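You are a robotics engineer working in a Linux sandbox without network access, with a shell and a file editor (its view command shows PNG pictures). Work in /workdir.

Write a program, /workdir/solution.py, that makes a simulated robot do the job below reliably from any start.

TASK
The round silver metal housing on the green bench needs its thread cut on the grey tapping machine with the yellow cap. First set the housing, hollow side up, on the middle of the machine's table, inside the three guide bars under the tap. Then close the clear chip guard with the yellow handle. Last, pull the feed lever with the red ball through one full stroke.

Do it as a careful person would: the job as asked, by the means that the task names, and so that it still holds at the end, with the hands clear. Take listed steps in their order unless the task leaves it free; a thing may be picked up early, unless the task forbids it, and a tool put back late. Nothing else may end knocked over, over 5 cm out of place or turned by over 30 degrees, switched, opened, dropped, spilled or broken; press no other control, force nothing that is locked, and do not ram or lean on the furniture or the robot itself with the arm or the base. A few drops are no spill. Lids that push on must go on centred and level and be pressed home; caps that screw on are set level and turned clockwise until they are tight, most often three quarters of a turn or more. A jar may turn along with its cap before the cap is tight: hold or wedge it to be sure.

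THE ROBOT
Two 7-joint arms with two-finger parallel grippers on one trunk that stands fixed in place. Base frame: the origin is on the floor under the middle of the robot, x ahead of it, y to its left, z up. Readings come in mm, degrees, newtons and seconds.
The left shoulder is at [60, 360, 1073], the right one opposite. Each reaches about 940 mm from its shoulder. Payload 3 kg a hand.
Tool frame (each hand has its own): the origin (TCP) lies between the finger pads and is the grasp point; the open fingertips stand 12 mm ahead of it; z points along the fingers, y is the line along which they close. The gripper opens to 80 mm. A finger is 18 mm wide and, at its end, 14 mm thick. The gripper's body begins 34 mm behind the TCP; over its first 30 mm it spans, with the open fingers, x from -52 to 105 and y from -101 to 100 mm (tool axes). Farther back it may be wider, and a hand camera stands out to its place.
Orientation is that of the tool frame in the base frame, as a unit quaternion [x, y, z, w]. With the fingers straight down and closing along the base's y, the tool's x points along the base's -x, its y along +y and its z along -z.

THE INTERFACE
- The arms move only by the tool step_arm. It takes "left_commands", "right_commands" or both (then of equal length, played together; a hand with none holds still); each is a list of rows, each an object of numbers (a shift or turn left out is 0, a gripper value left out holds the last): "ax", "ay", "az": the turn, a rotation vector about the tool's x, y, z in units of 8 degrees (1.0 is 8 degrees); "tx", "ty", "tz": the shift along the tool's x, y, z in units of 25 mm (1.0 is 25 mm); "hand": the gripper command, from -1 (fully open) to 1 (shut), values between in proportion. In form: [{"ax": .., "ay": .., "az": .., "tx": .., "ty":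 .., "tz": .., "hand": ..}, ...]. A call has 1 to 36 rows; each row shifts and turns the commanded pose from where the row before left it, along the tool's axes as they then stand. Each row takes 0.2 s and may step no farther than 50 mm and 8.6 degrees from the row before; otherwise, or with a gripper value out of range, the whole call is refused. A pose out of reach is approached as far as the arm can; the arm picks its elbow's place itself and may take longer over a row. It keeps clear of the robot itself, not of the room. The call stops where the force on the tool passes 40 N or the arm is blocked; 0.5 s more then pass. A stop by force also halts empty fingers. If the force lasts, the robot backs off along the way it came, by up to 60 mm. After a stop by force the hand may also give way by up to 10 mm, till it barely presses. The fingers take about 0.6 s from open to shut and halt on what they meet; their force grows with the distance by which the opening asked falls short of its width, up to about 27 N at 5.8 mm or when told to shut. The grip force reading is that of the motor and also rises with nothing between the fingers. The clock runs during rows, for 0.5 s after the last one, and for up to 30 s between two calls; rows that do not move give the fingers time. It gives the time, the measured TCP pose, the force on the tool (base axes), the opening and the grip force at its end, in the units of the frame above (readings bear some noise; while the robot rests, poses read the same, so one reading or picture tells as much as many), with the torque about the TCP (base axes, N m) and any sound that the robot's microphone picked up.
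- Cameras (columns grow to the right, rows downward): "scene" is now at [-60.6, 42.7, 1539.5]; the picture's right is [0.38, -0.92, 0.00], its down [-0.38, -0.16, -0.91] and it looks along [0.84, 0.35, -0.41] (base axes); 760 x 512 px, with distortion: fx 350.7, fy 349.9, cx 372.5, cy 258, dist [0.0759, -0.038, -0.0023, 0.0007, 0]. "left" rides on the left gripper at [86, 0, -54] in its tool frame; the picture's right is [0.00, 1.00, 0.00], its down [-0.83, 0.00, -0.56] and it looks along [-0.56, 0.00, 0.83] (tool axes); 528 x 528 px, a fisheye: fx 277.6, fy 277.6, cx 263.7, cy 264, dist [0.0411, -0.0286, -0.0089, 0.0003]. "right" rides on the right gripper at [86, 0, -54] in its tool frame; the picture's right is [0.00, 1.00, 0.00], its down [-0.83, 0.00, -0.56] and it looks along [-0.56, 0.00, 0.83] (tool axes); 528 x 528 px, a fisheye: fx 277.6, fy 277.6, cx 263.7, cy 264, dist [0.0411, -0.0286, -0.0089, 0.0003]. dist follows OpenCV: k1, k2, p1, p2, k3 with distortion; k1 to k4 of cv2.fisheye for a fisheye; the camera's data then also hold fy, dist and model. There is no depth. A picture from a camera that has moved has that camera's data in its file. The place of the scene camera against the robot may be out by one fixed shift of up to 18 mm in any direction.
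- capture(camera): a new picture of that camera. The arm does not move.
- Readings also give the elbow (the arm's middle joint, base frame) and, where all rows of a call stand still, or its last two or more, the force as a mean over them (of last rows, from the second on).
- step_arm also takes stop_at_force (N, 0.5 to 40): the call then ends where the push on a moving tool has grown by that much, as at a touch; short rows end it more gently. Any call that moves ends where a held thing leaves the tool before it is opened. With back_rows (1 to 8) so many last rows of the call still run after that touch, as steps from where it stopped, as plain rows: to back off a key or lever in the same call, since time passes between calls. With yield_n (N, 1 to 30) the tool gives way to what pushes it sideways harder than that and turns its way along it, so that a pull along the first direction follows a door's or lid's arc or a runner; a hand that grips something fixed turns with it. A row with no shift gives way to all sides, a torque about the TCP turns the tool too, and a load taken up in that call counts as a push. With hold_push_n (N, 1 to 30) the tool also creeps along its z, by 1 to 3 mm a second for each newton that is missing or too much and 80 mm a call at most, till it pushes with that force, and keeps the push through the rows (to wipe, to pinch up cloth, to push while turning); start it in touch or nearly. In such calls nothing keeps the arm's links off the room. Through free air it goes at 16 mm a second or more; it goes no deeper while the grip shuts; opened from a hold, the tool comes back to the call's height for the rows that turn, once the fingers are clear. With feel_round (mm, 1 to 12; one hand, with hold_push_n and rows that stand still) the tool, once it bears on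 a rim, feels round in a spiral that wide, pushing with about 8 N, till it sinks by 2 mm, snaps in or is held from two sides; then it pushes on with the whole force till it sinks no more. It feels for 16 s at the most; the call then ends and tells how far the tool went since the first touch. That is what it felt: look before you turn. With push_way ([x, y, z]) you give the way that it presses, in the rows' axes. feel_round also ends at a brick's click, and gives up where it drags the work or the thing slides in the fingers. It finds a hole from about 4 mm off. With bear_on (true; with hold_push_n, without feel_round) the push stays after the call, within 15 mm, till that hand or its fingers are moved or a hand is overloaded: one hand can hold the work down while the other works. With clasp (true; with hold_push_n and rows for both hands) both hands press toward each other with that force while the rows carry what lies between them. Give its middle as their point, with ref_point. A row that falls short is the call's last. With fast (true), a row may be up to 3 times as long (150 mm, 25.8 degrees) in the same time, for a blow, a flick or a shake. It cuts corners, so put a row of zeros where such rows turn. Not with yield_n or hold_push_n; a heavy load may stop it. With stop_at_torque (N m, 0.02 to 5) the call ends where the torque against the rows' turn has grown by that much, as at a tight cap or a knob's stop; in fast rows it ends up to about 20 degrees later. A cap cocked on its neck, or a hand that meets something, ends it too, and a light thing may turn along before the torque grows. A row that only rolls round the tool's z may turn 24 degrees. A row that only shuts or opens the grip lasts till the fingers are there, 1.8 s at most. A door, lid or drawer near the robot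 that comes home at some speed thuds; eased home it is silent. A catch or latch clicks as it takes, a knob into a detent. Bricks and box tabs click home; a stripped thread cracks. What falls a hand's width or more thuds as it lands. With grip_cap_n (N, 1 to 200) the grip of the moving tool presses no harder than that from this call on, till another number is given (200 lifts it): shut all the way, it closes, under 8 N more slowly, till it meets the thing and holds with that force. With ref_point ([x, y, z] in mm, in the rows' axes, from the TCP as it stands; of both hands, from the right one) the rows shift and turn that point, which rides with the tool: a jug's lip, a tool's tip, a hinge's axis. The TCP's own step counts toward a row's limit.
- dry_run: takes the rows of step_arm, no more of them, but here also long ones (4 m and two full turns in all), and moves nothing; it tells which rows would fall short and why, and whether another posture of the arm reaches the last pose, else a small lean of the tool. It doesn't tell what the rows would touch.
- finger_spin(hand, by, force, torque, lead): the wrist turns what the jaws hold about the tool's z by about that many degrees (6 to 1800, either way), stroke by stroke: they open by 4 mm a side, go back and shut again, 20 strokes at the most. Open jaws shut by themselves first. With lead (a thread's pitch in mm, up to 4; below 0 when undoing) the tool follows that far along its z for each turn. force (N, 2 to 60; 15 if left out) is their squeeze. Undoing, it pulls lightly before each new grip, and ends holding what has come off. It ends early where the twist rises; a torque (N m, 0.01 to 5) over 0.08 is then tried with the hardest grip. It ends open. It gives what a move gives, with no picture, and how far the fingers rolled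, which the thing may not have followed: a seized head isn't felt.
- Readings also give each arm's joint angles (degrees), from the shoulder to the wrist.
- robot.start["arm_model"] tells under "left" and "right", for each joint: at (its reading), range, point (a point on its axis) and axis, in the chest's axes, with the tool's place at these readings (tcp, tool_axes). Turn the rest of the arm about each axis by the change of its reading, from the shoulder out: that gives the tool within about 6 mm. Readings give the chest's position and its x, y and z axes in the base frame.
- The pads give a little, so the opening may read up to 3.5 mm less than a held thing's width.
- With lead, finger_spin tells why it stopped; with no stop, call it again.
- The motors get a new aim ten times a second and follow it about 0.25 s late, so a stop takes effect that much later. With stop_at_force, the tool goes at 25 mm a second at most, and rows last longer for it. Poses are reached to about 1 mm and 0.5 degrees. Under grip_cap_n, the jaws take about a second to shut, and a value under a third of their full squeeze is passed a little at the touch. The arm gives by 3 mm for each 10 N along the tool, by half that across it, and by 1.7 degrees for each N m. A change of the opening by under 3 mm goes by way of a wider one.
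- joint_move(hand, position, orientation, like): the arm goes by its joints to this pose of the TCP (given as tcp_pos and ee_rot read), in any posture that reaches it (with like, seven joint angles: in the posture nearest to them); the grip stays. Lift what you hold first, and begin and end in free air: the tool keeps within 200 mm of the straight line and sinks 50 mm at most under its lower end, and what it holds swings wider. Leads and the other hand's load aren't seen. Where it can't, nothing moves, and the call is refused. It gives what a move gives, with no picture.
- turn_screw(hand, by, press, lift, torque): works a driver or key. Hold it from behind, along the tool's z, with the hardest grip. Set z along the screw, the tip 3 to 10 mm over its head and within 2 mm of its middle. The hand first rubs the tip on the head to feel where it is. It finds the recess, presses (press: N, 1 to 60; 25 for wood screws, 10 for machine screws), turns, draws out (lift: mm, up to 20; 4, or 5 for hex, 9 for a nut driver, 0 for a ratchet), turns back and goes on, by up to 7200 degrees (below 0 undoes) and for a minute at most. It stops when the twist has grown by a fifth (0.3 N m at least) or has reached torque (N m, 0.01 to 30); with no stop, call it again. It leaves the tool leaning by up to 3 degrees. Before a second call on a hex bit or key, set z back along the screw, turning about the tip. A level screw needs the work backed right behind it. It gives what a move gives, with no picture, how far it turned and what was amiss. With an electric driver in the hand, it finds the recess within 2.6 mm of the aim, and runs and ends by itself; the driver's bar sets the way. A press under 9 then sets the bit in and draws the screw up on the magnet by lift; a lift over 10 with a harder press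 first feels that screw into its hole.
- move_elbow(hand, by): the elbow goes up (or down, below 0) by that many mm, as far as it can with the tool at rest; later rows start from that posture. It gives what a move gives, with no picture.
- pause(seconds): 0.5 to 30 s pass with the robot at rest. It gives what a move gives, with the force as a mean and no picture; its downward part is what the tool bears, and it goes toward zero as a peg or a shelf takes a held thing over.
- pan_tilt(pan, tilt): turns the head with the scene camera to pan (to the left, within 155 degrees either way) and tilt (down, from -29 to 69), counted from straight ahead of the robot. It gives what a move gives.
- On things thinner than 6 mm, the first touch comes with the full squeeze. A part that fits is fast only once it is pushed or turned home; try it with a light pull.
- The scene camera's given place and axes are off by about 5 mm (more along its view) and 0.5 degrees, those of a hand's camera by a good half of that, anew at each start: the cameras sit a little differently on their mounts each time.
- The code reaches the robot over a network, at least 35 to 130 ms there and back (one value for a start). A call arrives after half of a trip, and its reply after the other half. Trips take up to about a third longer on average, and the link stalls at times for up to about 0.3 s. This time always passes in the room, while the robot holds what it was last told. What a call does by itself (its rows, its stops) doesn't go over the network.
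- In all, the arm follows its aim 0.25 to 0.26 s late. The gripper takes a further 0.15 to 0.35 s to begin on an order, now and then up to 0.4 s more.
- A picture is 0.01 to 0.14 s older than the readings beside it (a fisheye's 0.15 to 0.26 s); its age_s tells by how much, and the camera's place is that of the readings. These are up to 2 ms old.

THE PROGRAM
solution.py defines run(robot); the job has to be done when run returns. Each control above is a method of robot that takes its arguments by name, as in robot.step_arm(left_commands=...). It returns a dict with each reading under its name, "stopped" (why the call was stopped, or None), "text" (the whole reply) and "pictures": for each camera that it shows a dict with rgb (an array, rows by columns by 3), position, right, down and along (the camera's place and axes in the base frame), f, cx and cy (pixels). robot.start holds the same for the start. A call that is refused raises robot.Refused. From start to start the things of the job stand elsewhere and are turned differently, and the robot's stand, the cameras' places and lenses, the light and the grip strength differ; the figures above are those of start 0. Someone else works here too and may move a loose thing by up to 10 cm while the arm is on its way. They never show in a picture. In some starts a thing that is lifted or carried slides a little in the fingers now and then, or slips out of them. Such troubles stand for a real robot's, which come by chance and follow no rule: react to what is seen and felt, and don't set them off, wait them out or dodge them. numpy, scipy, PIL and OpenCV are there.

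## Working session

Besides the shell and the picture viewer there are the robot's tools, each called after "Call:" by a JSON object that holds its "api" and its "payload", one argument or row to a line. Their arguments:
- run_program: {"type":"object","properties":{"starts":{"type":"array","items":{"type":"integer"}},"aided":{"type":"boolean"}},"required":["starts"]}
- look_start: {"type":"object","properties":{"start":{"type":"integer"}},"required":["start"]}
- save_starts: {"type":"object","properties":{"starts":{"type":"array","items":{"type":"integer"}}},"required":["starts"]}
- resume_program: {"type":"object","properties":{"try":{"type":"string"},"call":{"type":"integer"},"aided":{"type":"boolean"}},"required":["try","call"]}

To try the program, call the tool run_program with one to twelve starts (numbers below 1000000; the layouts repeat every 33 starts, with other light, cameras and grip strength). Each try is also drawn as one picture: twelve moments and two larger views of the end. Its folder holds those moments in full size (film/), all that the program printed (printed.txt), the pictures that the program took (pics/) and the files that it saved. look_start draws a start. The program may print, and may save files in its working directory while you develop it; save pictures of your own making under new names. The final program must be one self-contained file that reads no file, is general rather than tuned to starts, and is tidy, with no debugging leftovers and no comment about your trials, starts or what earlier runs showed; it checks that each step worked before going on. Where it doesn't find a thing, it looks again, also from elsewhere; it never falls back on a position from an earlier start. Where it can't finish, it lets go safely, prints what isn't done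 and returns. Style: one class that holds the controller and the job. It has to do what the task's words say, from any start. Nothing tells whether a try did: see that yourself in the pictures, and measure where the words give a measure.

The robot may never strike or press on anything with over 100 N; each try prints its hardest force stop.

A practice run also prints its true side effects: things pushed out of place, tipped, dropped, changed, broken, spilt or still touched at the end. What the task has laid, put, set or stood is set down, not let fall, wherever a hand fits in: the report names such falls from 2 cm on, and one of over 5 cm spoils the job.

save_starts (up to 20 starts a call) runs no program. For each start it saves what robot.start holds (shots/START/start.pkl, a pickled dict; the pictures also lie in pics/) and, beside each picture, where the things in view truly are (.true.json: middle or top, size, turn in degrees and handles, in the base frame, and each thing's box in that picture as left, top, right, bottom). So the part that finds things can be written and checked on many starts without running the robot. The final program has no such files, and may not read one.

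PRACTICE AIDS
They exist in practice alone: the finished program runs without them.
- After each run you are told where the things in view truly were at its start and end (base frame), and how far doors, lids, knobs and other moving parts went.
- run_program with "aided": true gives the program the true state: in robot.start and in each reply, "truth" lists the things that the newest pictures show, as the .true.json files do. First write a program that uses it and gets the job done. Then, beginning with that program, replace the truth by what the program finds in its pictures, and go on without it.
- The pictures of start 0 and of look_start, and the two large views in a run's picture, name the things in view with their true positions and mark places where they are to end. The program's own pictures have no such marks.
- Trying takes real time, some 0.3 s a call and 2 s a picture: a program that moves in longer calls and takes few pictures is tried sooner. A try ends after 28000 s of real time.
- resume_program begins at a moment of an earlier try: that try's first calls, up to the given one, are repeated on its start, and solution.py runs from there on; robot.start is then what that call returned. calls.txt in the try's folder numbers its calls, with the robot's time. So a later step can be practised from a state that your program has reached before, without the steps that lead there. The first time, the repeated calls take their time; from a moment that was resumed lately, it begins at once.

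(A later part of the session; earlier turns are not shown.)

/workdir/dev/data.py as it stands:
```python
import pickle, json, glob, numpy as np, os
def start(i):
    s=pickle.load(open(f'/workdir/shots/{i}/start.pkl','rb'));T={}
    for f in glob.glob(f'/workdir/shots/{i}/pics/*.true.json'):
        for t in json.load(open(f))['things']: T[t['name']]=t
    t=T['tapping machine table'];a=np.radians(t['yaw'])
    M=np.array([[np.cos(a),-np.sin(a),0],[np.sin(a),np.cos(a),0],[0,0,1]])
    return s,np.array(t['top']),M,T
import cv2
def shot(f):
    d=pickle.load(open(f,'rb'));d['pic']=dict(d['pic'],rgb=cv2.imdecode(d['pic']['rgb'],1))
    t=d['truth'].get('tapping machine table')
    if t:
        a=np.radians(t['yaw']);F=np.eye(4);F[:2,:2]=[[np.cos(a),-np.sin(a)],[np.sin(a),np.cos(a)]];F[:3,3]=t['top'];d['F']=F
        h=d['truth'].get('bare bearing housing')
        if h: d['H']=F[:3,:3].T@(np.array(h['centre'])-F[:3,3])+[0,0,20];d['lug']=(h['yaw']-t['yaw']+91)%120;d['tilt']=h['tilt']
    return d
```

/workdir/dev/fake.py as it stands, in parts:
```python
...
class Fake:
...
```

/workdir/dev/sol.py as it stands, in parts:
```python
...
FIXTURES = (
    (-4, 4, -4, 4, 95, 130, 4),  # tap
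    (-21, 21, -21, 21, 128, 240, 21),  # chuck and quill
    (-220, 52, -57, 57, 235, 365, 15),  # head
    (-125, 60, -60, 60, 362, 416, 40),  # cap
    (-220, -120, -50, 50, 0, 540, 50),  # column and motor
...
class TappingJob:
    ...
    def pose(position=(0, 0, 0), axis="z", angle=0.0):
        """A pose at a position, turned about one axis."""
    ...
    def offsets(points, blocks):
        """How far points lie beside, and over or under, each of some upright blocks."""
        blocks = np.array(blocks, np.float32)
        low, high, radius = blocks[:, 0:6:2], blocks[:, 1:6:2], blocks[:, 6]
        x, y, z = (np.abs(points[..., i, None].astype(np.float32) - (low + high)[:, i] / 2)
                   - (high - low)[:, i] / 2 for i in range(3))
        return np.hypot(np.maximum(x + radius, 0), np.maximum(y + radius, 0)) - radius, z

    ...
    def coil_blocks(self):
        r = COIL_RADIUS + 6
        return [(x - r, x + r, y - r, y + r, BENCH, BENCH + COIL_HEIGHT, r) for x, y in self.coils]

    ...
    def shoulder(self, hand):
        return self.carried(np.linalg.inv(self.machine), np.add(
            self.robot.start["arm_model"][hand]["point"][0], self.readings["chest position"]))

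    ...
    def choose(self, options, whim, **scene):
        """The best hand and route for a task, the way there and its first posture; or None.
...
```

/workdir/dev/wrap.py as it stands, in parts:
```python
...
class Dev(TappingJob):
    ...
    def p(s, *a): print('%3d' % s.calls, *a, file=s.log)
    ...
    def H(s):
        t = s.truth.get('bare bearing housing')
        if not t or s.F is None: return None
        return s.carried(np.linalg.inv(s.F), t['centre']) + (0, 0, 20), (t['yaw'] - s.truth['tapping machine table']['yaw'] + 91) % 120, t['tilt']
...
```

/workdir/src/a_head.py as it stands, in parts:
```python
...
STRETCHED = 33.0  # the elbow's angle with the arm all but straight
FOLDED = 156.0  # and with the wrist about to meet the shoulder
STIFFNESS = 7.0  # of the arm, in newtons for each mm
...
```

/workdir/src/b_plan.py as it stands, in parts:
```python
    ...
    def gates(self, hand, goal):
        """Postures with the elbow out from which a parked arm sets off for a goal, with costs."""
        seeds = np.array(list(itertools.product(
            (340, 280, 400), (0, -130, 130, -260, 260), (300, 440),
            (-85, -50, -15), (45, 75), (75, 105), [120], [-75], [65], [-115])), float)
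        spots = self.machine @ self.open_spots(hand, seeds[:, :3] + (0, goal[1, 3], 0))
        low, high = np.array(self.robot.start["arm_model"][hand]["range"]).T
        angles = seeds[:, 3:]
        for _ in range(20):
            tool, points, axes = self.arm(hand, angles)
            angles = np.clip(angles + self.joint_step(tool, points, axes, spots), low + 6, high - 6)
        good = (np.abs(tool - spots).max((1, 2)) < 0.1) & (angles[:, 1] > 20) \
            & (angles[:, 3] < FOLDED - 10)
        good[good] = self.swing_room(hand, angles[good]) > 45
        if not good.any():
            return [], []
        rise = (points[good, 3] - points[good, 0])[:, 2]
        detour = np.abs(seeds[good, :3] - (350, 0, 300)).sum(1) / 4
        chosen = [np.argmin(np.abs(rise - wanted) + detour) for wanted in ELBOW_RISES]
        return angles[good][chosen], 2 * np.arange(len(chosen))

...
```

```bash
cd /workdir; cat src/c_eye.py
```

```text
    # ------------------------------------------------------------------ seeing

    @staticmethod
    def project(picture, points):
        """The columns and rows at which points of the base frame show; far off if they don't."""
        axes = np.array([picture[name] for name in ("right", "down", "along")], np.float32)
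        local = (np.asarray(points) - picture["position"]).astype(np.float32) @ axes.T
        depth = np.maximum(local[..., 2], 1e-3)
        x, y = np.clip(local[..., 0] / depth, -9, 9), np.clip(local[..., 1] / depth, -9, 9)
        square = x * x + y * y + 1e-12
        k = [float(term) for term in picture["dist"]]
        if picture["model"] == "fisheye":
            angle = np.arctan(np.sqrt(square))
            scale = angle * np.polyval(k[::-1] + [1], angle * angle) / np.sqrt(square)
            u, v = x * scale, y * scale
            shown = (angle < 1.03) & (y < 0.8)  # the hand's body hides what lies lower
        else:
            scale = 1 + square * (k[0] + square * (k[1] + square * k[4]))
            u = x * scale + 2 * k[2] * x * y + k[3] * (square + 2 * x * x)
            v = y * scale + 2 * k[3] * x * y + k[2] * (square + 2 * y * y)
            shown = square < 2
        return (np.where(shown, u * picture["f"] + picture["cx"], -999).astype(np.float32),
                np.where(shown, v * picture["fy"] + picture["cy"], -999).astype(np.float32))

    @staticmethod
    def sample(image, columns, rows):
        return cv2.remap(image, columns, rows, cv2.INTER_LINEAR)

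    @staticmethod
    def blurred(image, width):
        return cv2.GaussianBlur(image, (0, 0), width)

    def colours(self, picture):
        """How much each pixel looks like each of the colours that matter, from 0 to 1."""
        red, green, blue = np.log(picture["rgb"].astype(np.float32) + 12).transpose(2, 0, 1)
        warm, sunny, leafy = red - green, green - blue, green - (red + blue) / 2

        def over(values, low, high):
            return np.clip((values - low) / (high - low), 0, 1)

        return {"yellow": over(sunny, 0.45, 0.8) * over(warm, 0.5, 0.35) * over(warm, -0.2, -0.05),
                "red": over(warm, 0.45, 0.8) * over(sunny, 0.5, 0.3),
                "copper": over(warm, 0.2, 0.4) * over(sunny, 0.1, 0.3),
                "green": over(leafy, 0.12, 0.24) * over(warm, -0.08, -0.2),
                "black": over(np.maximum(red, green), 4.1, 3.7)}

    def edges(self, picture):
        """Each pixel's edge, as a vector at twice its normal's angle; faint and strong alike."""
        if "edges" not in picture:
            logs = self.blurred(np.log(picture["rgb"].astype(np.float32) + 25), 1.0)
            layers = np.dstack([logs.mean(2), 2.5 * (logs[..., 1] - logs[..., 0])])
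            across, down = (cv2.Sobel(layers, -1, 1 - i, i, scale=1 / 8) for i in (0, 1))
            double = np.dstack([(across ** 2 - down ** 2).sum(2), 2 * (across * down).sum(2)])
            power = (across ** 2 + down ** 2).sum(2)
            usual = np.sqrt(self.blurred(power, 4) + np.median(power) + 1e-4)
            picture["edges"] = double / (np.sqrt(power + 1e-9) * usual)[..., None]
        return picture["edges"]

    def edge_score(self, picture, lines, blur):
        """A function that tells how well short lines, carried by poses, lie on a picture's edges.

        The poses are in the machine's frame.
        """
        edges = self.blurred(self.edges(picture), blur) if blur else self.edges(picture)

        def score(poses):
            poses = self.machine @ poses
            ends = lines.reshape(-1, 3) @ np.swapaxes(poses[:, :3, :3], 1, 2) + poses[:, None, :3, 3]
            u, v = (part.reshape(len(poses), -1, 2) for part in self.project(picture, ends))
            du, dv = u[..., 1] - u[..., 0], v[..., 1] - v[..., 0]
            found = self.sample(edges, u.min(2) + np.abs(du) / 2, v.mean(2))
            fit = (found[..., 0] * (dv * dv - du * du) - found[..., 1] * 2 * du * dv) \
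                / (du * du + dv * dv + 1e-6)
            return np.where(u.min(2) > 0, fit, 0).mean(1)

        return score

    @staticmethod
    def varied(pose, changes):
        """A pose shifted and turned about its origin, by rows of three mm and three degrees."""
        poses = np.tile(pose, (len(changes), 1, 1))
        poses[:, :3, 3] += changes[:, :3]
        poses[:, :3, :3] = Rotation.from_rotvec(changes[:, 3:], degrees=True).as_matrix() \
            @ pose[:3, :3]
        return poses

    def fit(self, score, pose, spread, rounds=6, count=250):
        """The pose of the highest score near a given one, by ever narrower random trials."""
        spread = np.array(spread, float)
        middle, scatter = np.zeros(6), np.diag(spread ** 2)
        for _ in range(rounds):
            trials = np.clip(self.random.multivariate_normal(middle, scatter, count),
                             -2.5 * spread, 2.5 * spread)
            best = trials[np.argsort(-score(self.varied(pose, trials)))[:count // 12]]
            middle, scatter = best.mean(0), 1.2 * np.cov(best.T) + 0.1 * scatter
        pose = self.varied(pose, middle[None])
        return pose[0], score(pose)[0]

    def sharpness(self, picture, pose):
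        """How many pixels a mm takes up at a pose."""
        return picture["f"] / np.linalg.norm(
            self.carried(self.machine, pose[:3, 3]) - picture["position"])

    def fit_lines(self, picture, lines, guesses, spread):
        """The pose near one of some guesses at which short lines lie best on a picture's edges."""
        reach = max(spread) * self.sharpness(picture, guesses[0])
        stages = [(self.edge_score(picture, lines, blur), np.multiply(spread, min(size / reach, 1)))
                  for blur, size in ((np.clip(reach / 4, 1.5, 5), reach), (1.2, 5), (0, 2))]
        fits = []
        for pose in guesses:
            for score, narrowed in stages:
                pose, best = self.fit(score, pose, narrowed)
            fits.append((pose, best))
        return max(fits, key=lambda fit: fit[1])

    @staticmethod
    def arc(centre, radius, count, first=0, last=360):
        """Short lines along a level arc."""
        angles = np.radians(np.linspace(first, last, 2 * count + 1)[1::2, None] + (-1, 1))
        return centre + radius * np.stack([np.cos(angles), np.sin(angles), 0 * angles], -1)

    @staticmethod
    def line(start, end, count):
        """Short lines along a straight one."""
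        shares = np.linspace(0, 1, 2 * count + 1)[1::2, None, None] + [[-0.01], [0.01]]
        return start + shares * np.subtract(end, start)

    def plan_view(self, picture, image, height):
        """An image laid out on a level plane over the bench; with each cell's place."""
        x, y = np.meshgrid(np.arange(-100, 460, CELL), np.arange(-480, 520, CELL), indexing="ij")
        places = np.dstack([x, y, np.full(x.shape, height)])
        return self.sample(image, *self.project(picture, self.carried(self.machine, places))), places

    @staticmethod
    def ring_mean(view, inner, outer):
        """A plan view's mean over a ring round each cell."""
        steps = np.arange(-(outer // CELL), outer // CELL + 1) * CELL
        radius = np.hypot(*np.meshgrid(steps, steps))
        ring = ((radius >= inner) & (radius <= outer)).astype(np.float32)
        return cv2.filter2D(view, -1, ring / ring.sum(), borderType=cv2.BORDER_CONSTANT)

    def read_mount(self, picture, hand):
        """Learn where a hand's camera really sits, by how the open fingers show in its picture."""
        lines = np.concatenate([self.line((9, y * side, z), (9, y_end * side, z_end), 8)
                                for (y, z), (y_end, z_end) in FINGER_EDGES for side in (1, -1)])
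        tool = np.linalg.inv(self.machine) @ self.measured_pose(hand)
        seen, score = self.fit_lines(picture, lines, [tool] * 3, (4, 4, 4, 0, 0, 0))
        self.debug = score
        if score > 0.6:
            self.mounts[hand] = self.carried(np.linalg.inv(self.machine @ seen), picture["position"])

    def machine_score(self, picture, colours, blur):
        """A function that tells how well the machine's colours show at poses of the base frame."""
        images = {name: self.blurred(image, blur) for name, image in colours.items()}

        def score(poses):
            total = 0
            for colour, weight, low, high in PATCHES:
                points = np.array(list(itertools.product(*(
                    np.linspace(a, b, 4 if a != b else 1) for a, b in zip(low, high)))))
                points = points @ np.swapaxes(poses[:, :3, :3], 1, 2) + poses[:, None, :3, 3]
                total += weight * self.sample(images[colour], *self.project(picture, points)).mean(1)
            return total / sum(max(patch[1], 0) for patch in PATCHES)

        return score

    def read_machine(self, picture):
        """Set the machine's frame roughly, by its yellow cap and what stands round that."""
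        colours = self.colours(picture)
        x, y = np.meshgrid(np.arange(0, 1300, 14), np.arange(-1200, 1200, 14))
        caps = np.dstack([x, y, np.full(x.shape, TABLE_HEIGHT + 400)])
        caps = caps[self.sample(self.blurred(colours["yellow"], 3),
                                *self.project(picture, caps)) > 0.75]
        if not len(caps):
            return False
        caps = caps[self.random.integers(len(caps), size=6000)]
        facing = np.degrees(np.arctan2(-caps[:, 1], -caps[:, 0]))
        poses = self.varied(np.eye(4), np.column_stack([
            caps[:, :2] + self.random.normal(0, 15, (len(caps), 2)),
            np.tile((TABLE_HEIGHT, 0, 0), (len(caps), 1)),
            facing + self.random.uniform(-70, 70, len(caps))]))
        rough, fine = (self.machine_score(picture, colours, blur) for blur in (4, 1.5))
        fits = [self.fit(fine, self.fit(rough, pose, (20, 20, 8, 0, 0, 8))[0], (8, 8, 6, 0, 0, 3))
                for pose in poses[np.argsort(-rough(poses))[:3]]]
        frame, score = max(fits, key=lambda fit: fit[1])
        if score < 0.55:
            return False
        self.machine = self.pose((0, 0, TABLE_HEIGHT - frame[2, 3])) @ frame
        self.read_table(picture, 25)
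        return True

    def read_table(self, picture, spread):
        """Correct the machine's frame by the table's outline and its guide bars."""
        lines = [self.line((TABLE_FRONT, -88, 0), (TABLE_FRONT, 88, 0), 22),
                 self.line((TABLE_FRONT, -88, BENCH), (TABLE_FRONT, 88, BENCH), 8),
                 self.line((-64.5, -42, 6), (-64.5, 42, 6), 8)]
        for side in (1, -1):
            lines += [self.line((-120, 110.3 * side, 0), (78, 110.3 * side, 0), 16),
                      self.arc((78, 88.3 * side, 0), 22, 8, 0, 90 * side)]
            lines += [self.line((-42, y * side, 6.5), (42, y * side, 6.5), 8) for y in (64, 75)]
            lines += [self.line((x, 66 * side, 6.5), (x, 73 * side, 6.5), 3) for x in (-44.5, 43.5)]
        change, score = self.fit_lines(picture, np.concatenate(lines), [np.eye(4)] * 3,
                                       np.array([1, 1, 0, 0, 0, 0.15]) * spread)
        self.debug = score
        if score > 0.4:
            self.machine = self.machine @ change
        return score > 0.4

    def read_coils(self, picture):
        """Note the copper rings with a black middle; those that don't show are kept."""
        colours = self.colours(picture)
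        height = BENCH + COIL_HEIGHT - 4
        copper, places = self.plan_view(picture, colours["copper"], height)
        black = self.plan_view(picture, colours["black"], height)[0]
        shown = self.plan_view(picture, np.ones_like(colours["black"]), height)[0]
        like = self.ring_mean(copper, 30, 48) * self.ring_mean(black, 0, 24) \
            * (self.ring_mean(shown, 0, 64) > 0.99)
        while like.max() > 0.12:
            place = places[np.unravel_index(like.argmax(), like.shape)]
            self.coils = [coil for coil in self.coils if np.linalg.norm(coil - place[:2]) > 60]
            self.coils.append(place[:2])
            like[np.linalg.norm(places - place, axis=2) < 2 * COIL_RADIUS - 5] = 0

    def spot_housing(self, picture):
        """Place the housing roughly: on the disc of its size that is least like the bench."""
        green, places = self.plan_view(picture, self.colours(picture)["green"],
                                       BENCH + HOUSING_HEIGHT)
        shown = self.plan_view(picture, np.ones(picture["rgb"].shape[:2], np.float32), 0)[0]
        like = self.ring_mean(shown - green, 0, 52) + self.ring_mean(green, 62, 80) / 2
        like[self.offsets(places, self.coil_blocks() + [TABLE])[0].min(2) < 30] = 0
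        like[self.offsets(places, FIXTURES[-2:])[0].min(2) < 45] = 0
        like[places[..., 0] > BENCH_TOP[1] - 15] = 0
        self.debug = like, places
        if like.max() > 1.18:
            self.housing = self.pose(places[np.unravel_index(like.argmax(), like.shape)])
        return like.max() > 1.18

    def read_rim(self, picture, poses, loose=False):
        """The housing's pose, refined from the likeliest of some trial poses; or None.

        Loose lets it rise, sink and lean as well.
        """
        lines = np.concatenate([self.arc((0, 0, z), radius, count) for radius, z, count in RINGS])
        blur = np.clip(1.2 * self.sharpness(picture, poses[len(poses) // 2]), 1.5, 3.5)
        like = self.edge_score(picture, lines, blur)(poses)
        guesses = []
        for _ in range(3):
            guesses.append(poses[like.argmax()])
            like[np.linalg.norm((poses - guesses[-1])[:, :3, 3], axis=1) < 7] = -1
        pose, score = self.fit_lines(picture, lines, guesses, (3, 3) + (3 * loose,) * 3 + (0,))
        self.debug = score
        return pose if score > 0.65 else None

    def around(self, pose, reach, heights=(0,)):
        """Trial poses on a level grid round a pose, at some heights over it."""
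        steps = np.arange(-reach, reach + 1, CELL)
        return self.varied(pose, np.array(list(
            itertools.product(steps, steps, heights, [0], [0], [0])), float))

    def resting_poses(self, place, reach):
        """Trial poses round a place: standing on the bench or the table, and leaning on its edge."""
        poses = self.around(self.pose((*place[:2], 0)), reach)
        middles = poses[:, :3, 3].copy()
        gap, *near = (self.offsets(middles + step, [TABLE])[0][:, 0]
                      for step in ((0, 0, 0), (1, 0, 0), (0, 1, 0)))
        poses[:, 2, 3] = HOUSING_HEIGHT + np.where(gap < 0, 0, BENCH)
        edge = (gap > 0) & (gap < HOUSING_RADIUS)
        outward = np.column_stack([near[0] - gap, near[1] - gap, 0 * gap])[edge]
        lean = np.arctan2(-BENCH, gap[edge, None] + 0.85 * HOUSING_RADIUS)
        feet = middles[edge] + (BENCH + HOUSING_RADIUS * np.sin(lean)) * (0, 0, 1)
        leaning = self.varied(np.eye(4), np.hstack([
            feet, np.degrees(lean) * np.cross((0, 0, 1), outward)]))
        return poses[~edge | (gap > HOUSING_RADIUS - 6)], leaning @ self.pose((0, 0, HOUSING_HEIGHT))

    def read_housing(self, picture):
        """Seek the housing, hollow side up, round its last place; set its pose and lugs' angle."""
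        standing, leaning = self.resting_poses(self.housing[:3, 3], 132)
        pose = self.read_rim(picture, standing)
        if pose is None and len(leaning):
            pose = self.read_rim(picture, leaning, loose=True)
        if pose is None:
            return False
        lugs = np.concatenate([self.carried(self.pose(axis="z", angle=angle), np.concatenate([
            self.arc((54, 0, 0), 6, 12), self.arc((54, 0, 0), 2.5, 6)])) for angle in (0, 120, 240)])
        turns = np.array([pose @ self.pose(axis="z", angle=angle) for angle in range(120)])
        self.housing = pose
        self.lugs = float(self.edge_score(picture, lugs, 0.8)(turns).argmax())
        return True

    def read_guard(self, picture):
        """The guard's angle, by where its yellow handle shows."""
        angles = np.arange(0, GUARD_OPEN + 1)
        bars = np.array([self.handle_at(angle) + np.outer(np.linspace(-38, 38, 12), (0, 1, 0))
                         for angle in angles])
        yellow = self.sample(self.blurred(self.colours(picture)["yellow"], 3),
                             *self.project(picture, self.carried(self.machine, bars))).mean(1)
        self.debug = yellow
        best = (yellow - angles / 400).argmax()
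        return float(angles[best]) if yellow[best] > 0.55 else None

    def read_lamp(self, picture):
        """Whether the OK lamp shines like the power lamp beside it; None if that doesn't show."""
        green = self.blurred(picture["rgb"][..., 1].astype(np.float32), 1.5)
        window = np.array(list(itertools.product([0], range(-12, 13, 2), range(-12, 13, 2))))
        power, ok = self.sample(green, *self.project(picture, self.carried(
            self.machine, np.array([ON_LAMP + window, OK_LAMP + window]))))
        self.debug = power.max(), np.median(power), ok.max(), np.median(ok)
        if power.max() < max(2 * np.median(power), 120):
            return None
        return ok.max() > 0.7 * power.max()
```

```bash
cd /workdir; cat dev/build.py dev/wrap.py dev/fake.py dev/all.sh
```

```text
import sys,glob
src=''.join(open(f).read() for f in sorted(glob.glob('/workdir/src/[a-z]_*.py')))
open('/workdir/dev/sol.py','w').write(src)
mode=sys.argv[1] if len(sys.argv)>1 else None
if mode=='final': open('/workdir/solution.py','w').write(src)
elif mode: open('/workdir/solution.py','w').write(src+'\n\n'+open('/workdir/dev/wrap.py').read()+'\n'+''.join(a+'\n' for a in sys.argv[2:]))
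import pickle, sys, time
TRUE = 0
DUMP = 1
FORCES = 0
STOP = None
np.set_printoptions(precision=1, suppress=True, linewidth=170)


class Dev(TappingJob):
    def __init__(s, robot):
        s.log = open('log.txt', 'w', buffering=1); s.truth = {}; s.n = 0; s.calls = 0; s.F = None
        s.note(robot.start); super().__init__(robot)
    def p(s, *a): print('%3d' % s.calls, *a, file=s.log)
    def note(s, r):
        for t in r.get('truth') or []: s.truth[t['name']] = t
        t = s.truth.get('tapping machine table')
        if t: s.F = s.pose(t['top'], 'z', t['yaw'])
    def H(s):
        t = s.truth.get('bare bearing housing')
        if not t or s.F is None: return None
        return s.carried(np.linalg.inv(s.F), t['centre']) + (0, 0, 20), (t['yaw'] - s.truth['tapping machine table']['yaw'] + 91) % 120, t['tilt']
    def Hs(s):
        h = s.H(); return '' if h is None else 'trueH %s lug %.0f tilt %s' % h
    def call(s, control, **a):
        s.calls += 1
        try: r = super().call(control, **a)
        except s.robot.Refused as e: s.p('REFUSED', control, str(e)[:300]); raise
        s.note(r)
        if r.get('stopped'): s.p('  STOP', r['stopped'][:60], s.hand and (s.here()[:3, 3], s.machine[:3, :3].T @ s.reading('ft_force')))
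        for l in r.get('text', '').split('\n'):
            if 'heard' in l: s.p('  ', l)
        if control == 'joint_move': s.p('swing', a['hand'], np.array(r[a['hand'] + '_joint angles']) - a['like'], r['time_s'])
        return r
    def picture(s, camera):
        pic = super().picture(camera); s.n += 1
        if DUMP:
            d = {k: v for k, v in s.readings.items() if k not in ('pictures', 'arm_model', 'truth')}
            pickle.dump(dict(pic=dict(pic, rgb=cv2.imencode('.png', pic['rgb'])[1]), truth=s.truth, readings=d, who=sys._getframe(1).f_code.co_name, camera=camera, machine=s.machine, housing=s.housing, grip=s.grip), open('p%02d.pkl' % s.n, 'wb'))
        return pic
    def begin(s, what, *a, **k):
        s.pl = []; r = super().begin(what, *a, **k)
        s.p('BEGIN', what, s.hand, ' '.join(s.pl), 'hd %.0f>%.0f tilt %.0f' % (s.heading(r[0]), s.heading(r[-1]), np.degrees(np.arccos(-r[0][2, 2]))), 'q', s.reading('joint angles').round(), 'dq %.0f' % np.abs(s.reading('joint angles') - s.pred[s.hand]).max(), 't', s.readings['time_s'])
        return r
    pred = {}; fs = []
    def plan(s, hand, routes, costs, **k):
        r = super().plan(hand, routes, costs, **k)
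        s.pl.append(hand[0] + ('X' if r[0] is None else '%.0f/%.0f' % (r[0] + costs[r[1]], costs[r[1]])))
        if r[0] is not None: s.pred[hand] = s.rehearse(hand, r[3][None], r[2][None])[1][0]
        return r
    def move(s, *p, **k):
        ok = super().move(*p, **k)
        if not ok and k.get('touch') is None: s.p('  move failed', s.here()[:3, 3], 'goal', p[-1][:3, 3], s.reading('joint angles'))
        return ok
    def set_fingers(s, o):
        w = super().set_fingers(o)
        if o == 0: s.p('  shut', w, 'at', s.here()[:3, 3], s.Hs())
        return w
    def read_machine(s, pic):
        ok = super().read_machine(pic); s.p('machine', ok, s.err()); return ok
    def err(s):
        if s.F is None or s.machine is None: return ''
        E = np.linalg.inv(s.F) @ s.machine; return 'err %s %.1f' % (E[:2, 3], np.degrees(E[1, 0]))
    def read_table(s, pic, sp):
        ok = super().read_table(pic, sp); s.p('  p%02d table' % (s.n), ok, np.round(s.debug, 2), s.err())
        if TRUE and s.F is not None: s.machine = s.F.copy(); return True
        return ok
    def herr(s, pose):
        if pose is None: return 'None ' + s.Hs()
        h = s.H()
        return '%s lean %.1f' % (pose[:3, 3], s.lean(pose)) + ('' if h is None else ' err %s tilt %s' % (s.carried(np.linalg.inv(s.F) @ s.machine, pose[:3, 3]) - h[0], h[2]))
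    def read_housing(s, pic):
        ok = super().read_housing(pic); h = s.H()
        s.p('  p%02d housing' % s.n, np.round(s.debug, 2), s.herr(s.housing if ok else None), 'lugs', s.lugs, h and round(h[1]), 'coils', np.array(s.coils).astype(int).ravel())
        if TRUE: s.housing = s.pose(h[0]); s.lugs = h[1]; return True
        return ok
    def read_rim(s, pic, guess, *a, **k):
        r = super().read_rim(pic, guess, *a, **k)
        if sys._getframe(1).f_code.co_name == 'read_housing': return r
        s.p('  p%02d rim' % s.n, np.round(s.debug, 2), s.herr(r), 'tcp', s.here()[:3, 3], 'w', s.reading('grip_width'))
        return r
    def read_guard(s, pic):
        a = super().read_guard(pic); t = s.truth.get('tapping machine chip guard', {}).get('now'); s.p('  p%02d guard' % s.n, a, t, 'max %.2f' % s.debug.max())
        return t if TRUE else a
    def read_lamp(s, pic):
        a = super().read_lamp(pic); s.p('  p%02d lamp' % s.n, a, np.array(s.debug)); return a
    def force(s):
        f = super().force(); s.fs.append(f)
        if FORCES: s.p('  force', f, s.here()[:3, 3], s.reading('grip_width'), s.truth.get('tapping machine feed lever', {}).get('now'))
        return f
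    def stroke(s, *a):
        s.fs = []; r = super().stroke(*a); F = np.array(s.fs); s.p('  stroke', r, len(F), 'side %.0f' % np.abs(F[:, 1]).max(), 'last', F[-3:, 2], 'max', np.linalg.norm(F[:-2], axis=1).max(initial=0).round()); return r
    def read_mount(s, pic, h):
        super().read_mount(pic, h); s.p('mount', h, s.mounts.get(h), round(s.debug, 2))
    def release(s):
        s.p('  release at', s.here()[:3, 3], s.Hs()); super().release()
    def run(s):
        try: super().run()
        except Exception:
            import traceback; s.p(traceback.format_exc())
        s.p('END', s.Hs(), {k[16:]: v['now'] for k, v in s.truth.items() if 'now' in v}, 't', s.readings['time_s'], 'cpu %.0f' % time.process_time())


def run(robot):
    Dev(robot).run()
import numpy as np, sol, time, sys, pickle
from scipy.spatial.transform import Rotation as Rot
from data import start
np.set_printoptions(precision=0,suppress=True,linewidth=170)
COILS=pickle.load(open('/workdir/dev/coils.pkl','rb'))
class Fake:
    class Refused(Exception): pass
    def __init__(s,i,H=None,lug=None):
        s.start,o,M,T=start(i);s.F=np.eye(4);s.F[:3,:3]=M;s.F[:3,3]=o
        h=T['bare bearing housing'];s.H=np.eye(4);s.H[:3,3]=M.T@(np.array(h['centre'])-o)+[0,0,20]
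        if H is not None:s.H[:2,3]=H
        s.lug=(h['yaw']-T['tapping machine table']['yaw']+91)%120 if lug is None else lug
        s.coils=[c-[4,0] for c in COILS[i]];s.q={h:np.array(s.start[h+'_joint angles']) for h in sol.HANDS};s.w={h:80. for h in sol.HANDS};s.hold=None;s.t=0;s.n=0;s.cmd={};s.pics=0;s.qs=[]
    def T(s,h): return s.j.arm(h,s.q[h][None])[0][0]
    def out(s,stop=None):
        d={'stopped':stop};s.n+=1
        for h in sol.HANDS:
            T=s.T(h);d.update({h+'_tcp_pos':T[:3,3].tolist(),h+'_ee_rot':Rot.from_matrix(T[:3,:3]).as_quat().tolist(),h+'_joint angles':s.q[h].tolist(),h+'_grip_width':s.w[h],h+'_ft_force':[0,0,0]})
        return d
    def ik(s,h,G,n):
        lo,hi=np.array(s.start['arm_model'][h]['range']).T
        for _ in range(n):
            t,p,a=s.j.arm(h,s.q[h][None]);s.q[h]=np.clip(s.q[h]+s.j.joint_step(t,p,a,G[None])[0],lo,hi)
    def joint_move(s,hand,position,orientation,like):
        G=np.eye(4);G[:3,3]=position;G[:3,:3]=Rot.from_quat(orientation).as_matrix();s.q[hand]=np.array(like);s.ik(hand,G,20);s.cmd[hand]=G;s.t+=4;return s.out()
    def pause(s,seconds): s.t+=seconds;return s.out()
    def pan_tilt(s,pan,tilt): return s.out()
    def capture(s,camera): s.pics+=1;return {'pictures':{camera:{}}}
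    def step_arm(s,stop_at_force=None,**k):
        (key,rows),=k.items();h=key.split('_')[0];assert len(rows)<=36
        for r in rows:
            D=np.eye(4);D[:3,3]=[25*r.get(a,0) for a in('tx','ty','tz')];rv=np.array([8*r.get(a,0) for a in('ax','ay','az')]);D[:3,:3]=Rot.from_rotvec(rv,degrees=True).as_matrix()
            assert np.linalg.norm(D[:3,3])<=50 and np.linalg.norm(rv)<=8.6
            s.cmd[h]=s.cmd[h]@D;s.ik(h,s.cmd[h],3);s.qs.append(s.q[h]);s.t+=max(.2,np.linalg.norm(D[:3,3])/25 if stop_at_force else 0);T=np.linalg.inv(s.F)@s.T(h)
            if 'hand' in r:
                w=40*(1-r['hand']);s.hold=None
                if w<1:
                    if np.linalg.norm(T[:3,3]-s.H[:3,3])<56: w=5;s.hold=np.linalg.inv(T)@s.H
                    elif np.linalg.norm(T[:3,3]-s.j.ball_at(0))<10: w=35
                s.w[h]=w
            if s.hold is not None:
                H=T@s.hold;s.H=s.j.pose(H[:3,3])
                fl=s.j.floor_under(H[:3,3])+40
                if H[2,3]<fl-.5: s.H[2,3]=fl;s.cmd[h]=s.F@T;return s.out('touch')
            elif abs(s.w[h]-sol.PUSH_OPENING)<1 and T[2,3]<35 and s.H[2,3]>30:
                d=s.H[:2,3]-T[:2,3]
                if np.linalg.norm(d)<60:
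                    z=T[:2,2]/np.linalg.norm(T[:2,2]);s.H[:2,3]=T[:2,3]+60*z
        if np.linalg.norm(s.T(h)[:3,3]-s.cmd[h][:3,3])>5: s.cmd[h]=s.T(h)
        s.t+=.5;return s.out()
class Job(sol.TappingJob):
    def read_machine(s,p): s.machine=s.robot.F;return True
    def read_table(s,p,sp): return True
    def read_coils(s,p): s.coils=s.robot.coils
    def spot_housing(s,p): s.housing=s.robot.H.copy();return True
    def read_housing(s,p): s.housing=s.robot.H.copy();s.lugs=s.robot.lug;return True
    def read_mount(s,p,h): s.mounts[h]=sol.CAMERA
    def read_rim(s,p,g,*a,**k):
        g=g[0].copy();g[:3,3]=s.robot.H[:3,3];return g
    def read_guard(s,p): return 0.
    def read_lamp(s,p): return True
    def force(s): return np.array([0,0,20.*(s.here()[2,3]<226)])
    def plan(s,hand,routes,costs,**k):
        t=time.process_time();r=super().plan(hand,routes,costs,**k);V>1 and r[0] is None and r[2] is not None and s.why(hand,r[3],list(r[2])+list(routes[r[1]]),handled=k.get('handled'));s.pl.append(hand[0]+('X' if r[0] is None else '%.0f/%.0f'%(r[0]+costs[r[1]],costs[r[1]])));return r
    def begin(s,what,*a,**k):
        s.pl=[]
        try: r=super().begin(what,*a,**k)
        finally: s.log.append(what.replace('the ','').replace('a view of ','@').replace('housing on table','push').replace('housing','H')+' '+' '.join(s.pl))
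        if V: print(what,s.hand,s.pl,r[-1][:3,3],'hd %.0f %.0f tilt %.0f'%(s.heading(r[0]),s.heading(r[-1]),np.degrees(np.arccos(-r[0][2,2]))),s.reading('joint angles'))
        return r
    def move(s,*p,**k):
        ok=super().move(*p,**k)
        if V and not ok: print('  move failed',s.readings['stopped'],s.here()[:3,3],'goal',p[-1][:3,3],s.reading('joint angles'))
        return ok
    def why(s,hand,q,route,**k):
        rec=[];c=s.clearance
        def cl(h,tool,points,axes,g,hd):
            v=c(h,tool,points,axes,g,hd);rec.append((s.carried(np.linalg.inv(s.machine),tool[0,:3,3]),v[0],last[0]));return v
        arm=s.arm;last=[None]
        def ar(h,q): last[0]=q[0];return arm(h,q)
        s.clearance=cl;s.arm=ar;m=s.rehearse(hand,q[None],[route],**k)[0];del s.clearance,s.arm
        print('  margin',m)
        for r in rec[::max(len(rec)//12,1)]+[min(rec,key=lambda r:r[1])]: print('   ',r[0],'%.0f'%r[1],r[2])
V=0
def trial(i,**k):
    r=Fake(i,**k);j=Job(r);r.j=j;j.log=[];j.pl=[];t=time.process_time()
    import io,contextlib;b=io.StringIO()
    if V: j.run()
    else:
        with contextlib.redirect_stdout(b): j.run()
    return '%d %s %s%s'%(i,b.getvalue().replace('The housing is on the table, the guard is shut and the lever was pulled.','OK').strip(),np.min(r.qs,0)[[1,3,5,6]],np.max(r.qs,0)[[1,3]]),j.log
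if __name__=='__main__':
    V={'q':0,'v':1,'w':2}[sys.argv[1]]
    import os;exec(os.environ.get('SET',''))
    for i in map(int,sys.argv[2:]):
        a,b=trial(i);print(a,'' if V else ' | '.join(b),flush=True)
export OMP_NUM_THREADS=1 OPENBLAS_NUM_THREADS=1; (python3 fake.py q ${A:-0 1 2 3 4 5 6 7 8 9} > f1.txt 2>&1 & python3 fake.py q ${B:-10 11 12 13 14 15 16 17 18 19} > f2.txt 2>&1; wait); cat f1.txt f2.txt | grep -v "^The hand stays" | cut -c1-230
```

```bash
cd /workdir; sed -i 's/^FOLDED = 156.0/FOLDED = 167.0/' src/a_head.py; sed -i 's/angles\[:, 3\] < FOLDED - 10)/angles[:, 3] < FOLDED - 18)/' src/b_plan.py; python3 dev/build.py; cd dev; time bash all.sh; cat /workdir/runs/012_start2/log.txt | head -40
```

```text
0 OK [  10.   61.   27. -138.][ 69. 143.] @table l28/0 | @H l30/0 | H lX rX l5/21 rX | push l19/4 | guard l13/5 | lever l28/3 | @lamps l30/5
1 OK [  55.   69.   44. -134.][ 87. 143.] @table l30/2 | @H l30/0 | H l9/14 | push l19/0 | guard l8/0 | lever l29/2 | @lamps l29/0
2 Not done: setting the housing on the table, closing the guard, pulling the lever (no arm has a clear way to the housing). [  15.   66.   48. -148.][ 83. 156.] @table r25/5 | @H r7/17 l28/0 | H lX rX lX rX
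3 OK [  55.   42.   41. -133.][ 86. 126.] @table l30/2 | @H l29/0 | H l9/12 | push l20/0 | guard l8/0 | lever lX r9/9 | @lamps r25/0
4 OK [  48.   74.   44. -129.][ 85. 145.] @table r30/2 | @H r30/0 | H r12/14 | push r20/0 | guard r11/2 | lever r29/2 | @lamps r29/0
5 OK [  26.   58.   22. -205.][ 92. 134.] @table l30/2 | @H l30/0 | H l11/11 | push l18/0 | guard l8/0 | lever l25/4 | @lamps l30/0
6 OK [  41.   63.   55. -128.][ 85. 141.] @table r30/2 | @H r30/0 | H r3/15 lX | push r18/0 | guard r13/5 | lever r29/2 | @lamps r29/0
7 OK [  59.   68.   34. -131.][ 93. 150.] @table r30/5 | @H r30/0 | H r9/17 lX | push r9/3 | guard r8/0 | lever r29/2 | @lamps r29/0
8 OK [  54.   68.   27. -137.][ 91. 141.] @table r30/5 | @H r30/0 | H r9/16 | push r18/3 | guard r8/0 | lever r29/2 | @lamps r29/0
9 OK [  46.   73.   25. -205.][ 91. 135.] @table r30/2 | @H r30/0 | H r12/12 | push r9/0 | guard r11/2 | lever r29/2 | @lamps r29/0
10 OK [  12.   69.  -12. -162.][ 63. 145.] @table l28/2 | @H l30/3 | H l7/13 | push l20/0 | guard l8/0 | lever l23/7 | @lamps l26/6
11 OK [  37.   68.   19. -153.][ 87. 140.] @table l30/5 | @H l30/0 | H l9/17 rX | push l20/0 | guard l8/0 | lever l29/2 | @lamps l29/0
12 OK
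13 OK [  25.   62.   22. -199.][ 88. 126.] @table r30/2 | @H r30/0 | H r15/16 | push r22/0 | guard r11/2 | lever r29/3 | @lamps r30/0
14 OK [  19.   58.   16. -205.][ 91. 139.] @table l30/2 | @H l30/0 | H l12/11 | push l18/0 | guard l8/0 | lever l25/4 | @lamps l30/0
15 OK [  59.   84.   29. -206.][ 93. 143.] @table r30/2 | @H r30/0 | H r6/12 | push r18/0 | guard r11/2 | lever r30/3 | @lamps r30/0
16 OK [  49.   63.   38. -132.][ 88. 132.] @table r30/2 | @H r30/0 | H r8/13 | push r20/0 | guard r11/2 | lever r29/3 | @lamps r30/0
17 OK [  15.   64.   10. -204.][ 87. 138.] @table l30/2 | @H l29/3 | H l9/10 | push l18/3 | guard l8/0 | lever l28/3 | @lamps l30/0
18 OK [  11.   60.   11. -206.][ 87. 142.] @table l30/2 | @H l30/0 | H l9/19 r9/19 | push l14/0 | guard l8/0 | lever l27/1 | @lamps l27/5
19 OK [  53.   41.   32. -181.][ 92. 131.] @table l30/2 | @H l30/0 | H l8/9 | push l19/0 | guard l8/0 | lever l8/4 | @lamps l28/0
  1 swing left [-36.9 -15.1   7.6   2.8  14.8 -12.1 -23.4] 6.5
  2 swing right [ 3.5  1.9  0.1 -0.3 -1.5  1.6  2.5] 11.3
  4   p01 table True 1.3 err [-13.2   5.4] -0.2
  4 machine True err [-0.  0.] 0.0
  5 swing right [ 1.5  1.1 -0.2 -0.1 -0.8  1.8  0.4] 17.4
  6 BEGIN a view of the table right r25/6 hd -9>-9 tilt 78 q [ -96.   24.  102.  161. -119.   87.  -32.] dq 7 t 23.9
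  8   p02 table True 1.22 err [-9.9  4.7] -0.0
  9 BEGIN a view of the housing right r22/11 hd -28>-28 tilt 24 q [-135.   54.  123.  165.  -74.   70.  -67.] dq 11 t 30.2
 11   p03 housing [0.9, 0.9, 0.9] [266.7  68.5   5. ] lean 0.0 err [-3.5  6.3  0. ] tilt 0 lugs 9.0 10 coils [[40.0, -256.0], [168.0, -252.0], [204.0, -180.0]]
 12   move failed [309.7  20.4  61. ] goal [333.3  64.9  45.3] [-137.7   38.2   97.5  167.9 -148.1   14.9  -82.1]
 14 swing right [ 3.4  1.7  0.1 -0.4 -1.4  1.6  2.3] 48.6
 14 END trueH [270.1  62.2   5. ] lug 10 tilt 0 {'chip guard': 100.0, 'feed lever': -0.0, 'power switch': 90.0, 'quill': -0.0, 'tap': 0.0, 'p dial': 0.0} t 48.6 cpu 9
real	2m48.390s
user	4m53.495s
sys	0m4.595s
```

```bash
cd /workdir/dev; export OMP_NUM_THREADS=1; python3 fake.py w 2 2>&1 | cut -c1-150 | head -90
```

```text
a view of the table right ['r25/5'] [ 212. -102.  157.] hd -29 -29 tilt 78 [-52.  23.  74. 138. -92. 101. -34.]
a view of the housing left ['r7/17', 'l28/0'] [310.  54. 122.] hd -12 -12 tilt 34 [  36.   68.   60.   66.  -81.   48. -133.]
  margin [-200.]
    [310.  54. 122.] 64 [  36.   68.   60.   66.  -81.   48. -133.]
    [310.  54. 122.] 64 [  36.   68.   60.   66.  -81.   48. -133.]
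    [319.  67.  85.] 93 [  34.   72.   61.   68.  -82.   41. -145.]
    [328.  80.  49.] 81 [  33.   79.   63.   68.  -80.   36. -161.]
    [319.  87.  32.] 65 [  36.   82.   63.   62.  -79.   36. -164.]
    [300. 101.   0.] 32 [  45.   89.   64.   47.  -76.   37. -171.]
    [300. 101.  15.] 47 [  44.   87.   65.   49.  -76.   37. -171.]
    [276.  79.   3.] 35 [  49.   92.   67.   34.  -70.   40. -182.]
    [270.  52. -16.] 16 [  48.   92.   63.   34.  -64.   40. -185.]
    [264.  42.   1.] 33 [  48.   90.   59.   34.  -58.   40. -187.]
    [260.  30.  -0.] 31 [  48.   89.   56.   34.  -54.   40. -189.]
    [256.  15.  -5.] 27 [  47.   88.   53.   34.  -49.   40. -191.]
    [250.  -7. -11.] 21 [  47.   87.   48.   34.  -43.   39. -194.]
    [245. -23. -12.] 19 [  47.   86.   43.   34.  -36.   39. -197.]
    [270.  52. -16.] 16 [  48.   92.   63.   34.  -64.   40. -185.]
  margin [-6.]
    [ 280. -150.  300.] 94 [-103.   61.  125.  145.  -78.   67. -114.]
    [ 260. -170.  253.] 51 [-101.   58.  116.  146.  -91.   58. -108.]
    [ 260. -170.  160.] 51 [ -96.   55.  102.  149. -106.   52.  -97.]
    [ 266. -150.   86.] 85 [ -91.   53.   91.  152. -118.   55.  -82.]
    [290. -70.  71.] 79 [ -98.   51.  100.  162. -109.   72.  -59.]
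    [315.  10.  56.] 89 [-103.   50.  104.  167.  -96.   85.  -38.]
    [333.  70.  45.] 78 [-108.   50.  105.  170.  -87.   90.  -25.]
    [305.  98.  15.] 47 [-111.   47.   96.  170.  -98.   85.  -26.]
    [254.  92.  15.] 47 [-118.   47.   92.  169. -115.   74.  -44.]
    [187.  84.  15.] 47 [-122.   47.   82.  161. -134.   53.  -65.]
    [144.  70.  48.] 52 [-120.   46.   85.  154. -125.   51.  -71.]
    [80. 49. 35.] 12 [-106.   50.   76.  142. -125.   51.  -74.]
    [80. 49. 48.] 6 [-108.   49.   78.  143. -123.   51.  -75.]
  margin [-200.]
    [280.  19. 300.] 86 [  37.   70.   84.   49.  -86.   67. -155.]
    [280.  19. 300.] 86 [  37.   70.   84.   49.  -86.   67. -155.]
    [271.  19. 254.] 62 [  35.   75.   86.   49.  -83.   62. -168.]
    [261.  19. 209.] 25 [  36.   81.   88.   45.  -80.   60. -184.]
    [252.  19. 163.] 13 [  45.   87.   92.   29.  -75.   61. -206.]
    [259.  16. 123.] 24 [  44.   90.   92.   29.  -70.   62. -209.]
    [266.  14.  95.] 41 [  43.   92.   92.   29.  -66.   62. -209.]
    [278.  12.  62.] 73 [  42.   93.   89.   29.  -58.   64. -209.]
    [283.  17.  48.] 74 [  43.   93.   86.   29.  -55.   63. -209.]
    [290.  29.  28.] 53 [  44.   93.   80.   29.  -48.   61. -209.]
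    [291.  30.  23.] 49 [  44.   92.   74.   29.  -42.   60. -208.]
    [285.  23.  21.] 47 [  45.   91.   70.   29.  -39.   58. -207.]
    [273.   9.  21.] 48 [  45.   89.   63.   29.  -33.   55. -207.]
    [265.  -2.  29.] 56 [  46.   87.   56.   29.  -27.   53. -208.]
    [260. -10.  32.] 59 [  46.   85.   52.   29.  -23.   52. -208.]
    [256. -18.  35.] 62 [  46.   84.   48.   29.  -19.   52. -208.]
    [250. -33.  37.] 64 [  47.   83.   42.   29.  -13.   51. -209.]
    [245. -46.  43.] 63 [  47.   82.   38.   29.  -10.   51. -209.]
    [252.  19. 163.] 13 [  45.   87.   92.   29.  -75.   61. -206.]
  margin [-6.]
    [ 340. -160.  300.] 134 [-101.   63.  130.  149.  -76.   69. -112.]
    [ 320. -175.  230.] 93 [-100.   58.  118.  153.  -93.   58. -103.]
    [ 320. -175.  137.] 109 [ -94.   54.  102.  155. -109.   52.  -91.]
    [ 322. -137.   83.] 116 [ -93.   51.   97.  159. -116.   59.  -73.]
    [326. -62.  69.] 102 [ -98.   50.  104.  166. -106.   74.  -54.]
    [330.  14.  56.] 88 [-103.   50.  106.  169.  -94.   85.  -36.]
    [333.  70.  45.] 78 [-108.   50.  105.  170.  -87.   90.  -25.]
    [305.  98.  15.] 47 [-111.   46.   96.  170.  -98.   84.  -26.]
    [254.  92.  15.] 47 [-118.   46.   92.  168. -115.   73.  -43.]
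    [187.  84.  15.] 47 [-121.   47.   82.  161. -134.   53.  -64.]
    [144.  70.  48.] 52 [-120.   46.   85.  154. -125.   50.  -70.]
    [80. 49. 35.] 12 [-106.   50.   76.  142. -125.   50.  -73.]
    [80. 49. 48.] 6 [-108.   48.   78.  143. -123.   50.  -74.]
Not done: setting the housing on the table, closing the guard, pulling the lever (no arm has a clear way to the housing).
2  [  15.   66.   48. -148.][ 83. 156.] 
```

```bash
cd /workdir/dev; cat > t_relay.py <<'EOF'
import numpy as np, sys, time, fake, sol
rng=np.random.default_rng(int(sys.argv[1]))
for i in map(int,sys.argv[2:]):
    r=fake.Fake(i);j=fake.Job(r);r.j=j;j.log=[];j.pl=[];j.machine=r.F;j.coils=r.coils
    H0=r.H[:2,3].copy();out=[]
    for k in range(8):
        while 1:
            a=rng.uniform(0,7);p=H0+rng.uniform(0,100)*np.array([np.cos(a),np.sin(a)])*(k>0)
            if p[0]<345 and j.offsets(np.array([*p,0]),j.coil_blocks()+[sol.TABLE])[0].min()>56 and j.offsets(np.array([*p,0]),sol.FIXTURES[-2:])[0].min()>65: break
        j.housing=j.pose((*p,5));j.lugs=rng.uniform(0,120);j.pl=[];j.hand=None
        pl=j.choose(j.transfers,0,handled='housing')
        out.append(' '.join(j.pl) if pl else '**%s**'%p.astype(int))
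    print(i,j.shoulder('left')[:2].astype(int),j.shoulder('right')[:2].astype(int),H0.astype(int),' | '.join(out),flush=True)
EOF
export OMP_NUM_THREADS=1 OPENBLAS_NUM_THREADS=1; time (python3 t_relay.py 1 0 1 2 3 4 5 6 7 8 9 > f1.txt 2>&1 & python3 t_relay.py 2 10 11 12 13 14 15 16 17 18 19 > f2.txt 2>&1; wait); cat f1.txt f2.txt
```

```text
Still running in the background as job /tmp/bash_jobs.1000/6377dbeafa7c (pid 3643).
```

```bash
cd /workdir/dev; cat f1.txt f2.txt; top -bn1 | head -12
```

```text
0 [ 627 -511] [1136   -2] [337 197] **[337 197]** | **[256 212]** | l5/16 rX | **[311 178]** | **[314 236]** | l5/17 rX | **[243 173]** | l5/19 rX
1 [ 815 -210] [815 509] [258 170] l9/15 r9/15 | l9/15 r9/15 | l9/16 r9/16 | l9/16 r9/16 | l9/14 r9/14 | l9/14 r9/14 | l9/17 r6/17 | l9/15 r9/15
2 [1087 -296] [578 212] [270  62] **[270  62]** | **[243  57]** | lX r10/11 | **[261  82]** | **[293 104]** | lX r1/9 | lX r12/17 | **[335  56]**
3 [ 865 -309] [865 410] [204 108] l9/12 r9/12 | l9/14 r9/14 | l9/12 r9/12 | l9/13 r9/13 | l9/12 r9/12 | l9/12 r9/12 | l9/9 r9/11 | l12/13 r9/11
4 [ 814 -410] [814 309] [264 241] l9/15 r10/14 | l9/16 r12/17 | lX r12/16 | l7/17 r12/16 | l9/15 r12/14 | l9/17 r12/16 | l9/15 r10/13 | l9/18 r12/16
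5 [ 815 -310] [815 409] [331  84] l11/12 r17/16 | l11/14 r14/17 | l9/12 r16/18 | l11/11 r17/15 | l11/14 r8/13 | l12/13 r15/15 | l9/13 r8/11 | l9/14 r15/15
6 [1137  103] [627 612] [181 253] lX r2/15 | lX r2/20 | lX r2/17 | lX r7/19 | lX r3/15 | lX r7/15 | lX r2/17 | lX r-3/15
7 [ 865 -560] [865 159] [337 101] lX r8/17 | lX r8/15 | lX r8/16 | lX r9/17 | lX r7/17 | lX r9/17 | lX r9/17 | lX r8/16
10 [ 815 -110] [815 609] [ 201 -154] l7/15 rX | l7/14 rX | l9/14 rX | l7/13 rX | l9/23 rX | l9/22 rX | l9/17 rX | l5/14 rX
11 [865  39] [865 759] [317 303] l9/17 rX | l9/18 rX | l9/17 rX | l9/18 rX | l9/18 rX | l9/18 rX | l9/17 rX | l9/17 rX
12 [ 815 -110] [815 609] [216 264] l9/16 rX | l9/15 rX | l9/17 rX | l9/14 rX | l9/15 rX | l9/15 rX | l9/14 rX | l7/15 rX
13 [ 815 -309] [815 410] [190 212] l9/14 r9/14 | l9/17 r16/19 | l9/14 r17/17 | l9/15 r15/16 | l9/16 r17/17 | l9/17 r17/19 | l9/15 r15/17 | l9/15 r17/17
14 [ 815 -309] [815 410] [310   6] l12/13 r15/16 | l10/12 r17/15 | l12/11 r17/15 | l12/12 r15/14 | l12/13 r14/13 | l12/11 r16/15 | l12/12 r17/15 | l12/11 r15/13
15 [ 815 -510] [815 209] [203 243] lX r8/15 | lX r9/16 | lX r9/16 | lX r6/13 | lX r9/15 | lX r8/16 | lX r9/15 | lX r8/13
16 [ 865 -459] [865 260] [238 208] lX r8/13 | lX r8/15 | lX r8/15 | lX r8/13 | lX r8/14 | l8/13 r8/12 | l8/14 r8/13 | lX r7/13
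17 [ 814 -260] [814 459] [194  -1] l9/9 r9/13 | l8/14 r4/10 | l8/10 r9/12 | l9/11 r9/12 | l9/11 r4/6 | l9/11 r4/6 | l8/9 r4/7 | l9/9 r9/11
top - 20:41:37 up  3:30,  0 users,  load average: 2.00, 1.91, 1.39
Tasks: 78 total, 3 running, 75 sleep, 0 d-sleep, 0 stopped, 0 zombie
%Cpu(s): 93.0 us,  4.7 sy,  0.0 ni,  0.0 id,  0.0 wa,  0.0 hi,  0.0 si,  2.3 st 
MiB Mem :   3987.2 total,   3644.1 free,    399.6 used,    134.7 buff/cache     
MiB Swap:      0.0 total,      0.0 free,      0.0 used.   3587.7 avail Mem 

  PID USER      PR  NI    VIRT    RES    SHR S  %CPU  %MEM     TIME+ COMMAND
 3648 agent     20   0  432684 123496  45464 R 100.0   3.0  13:12.97 python3.13
 3647 agent     20   0  419828 114644  45616 R  96.4   2.8  13:14.28 python3.13
    1 root      10 -10   62244  11432   9180 S   0.0   0.3   0:20.84 process_a+
    2 root      20   0       0      0      0 S   0.0   0.0   0:00.01 kthreadd
    3 root      20   0       0      0      0 S   0.0   0.0   0:00.00 pool_work+
```

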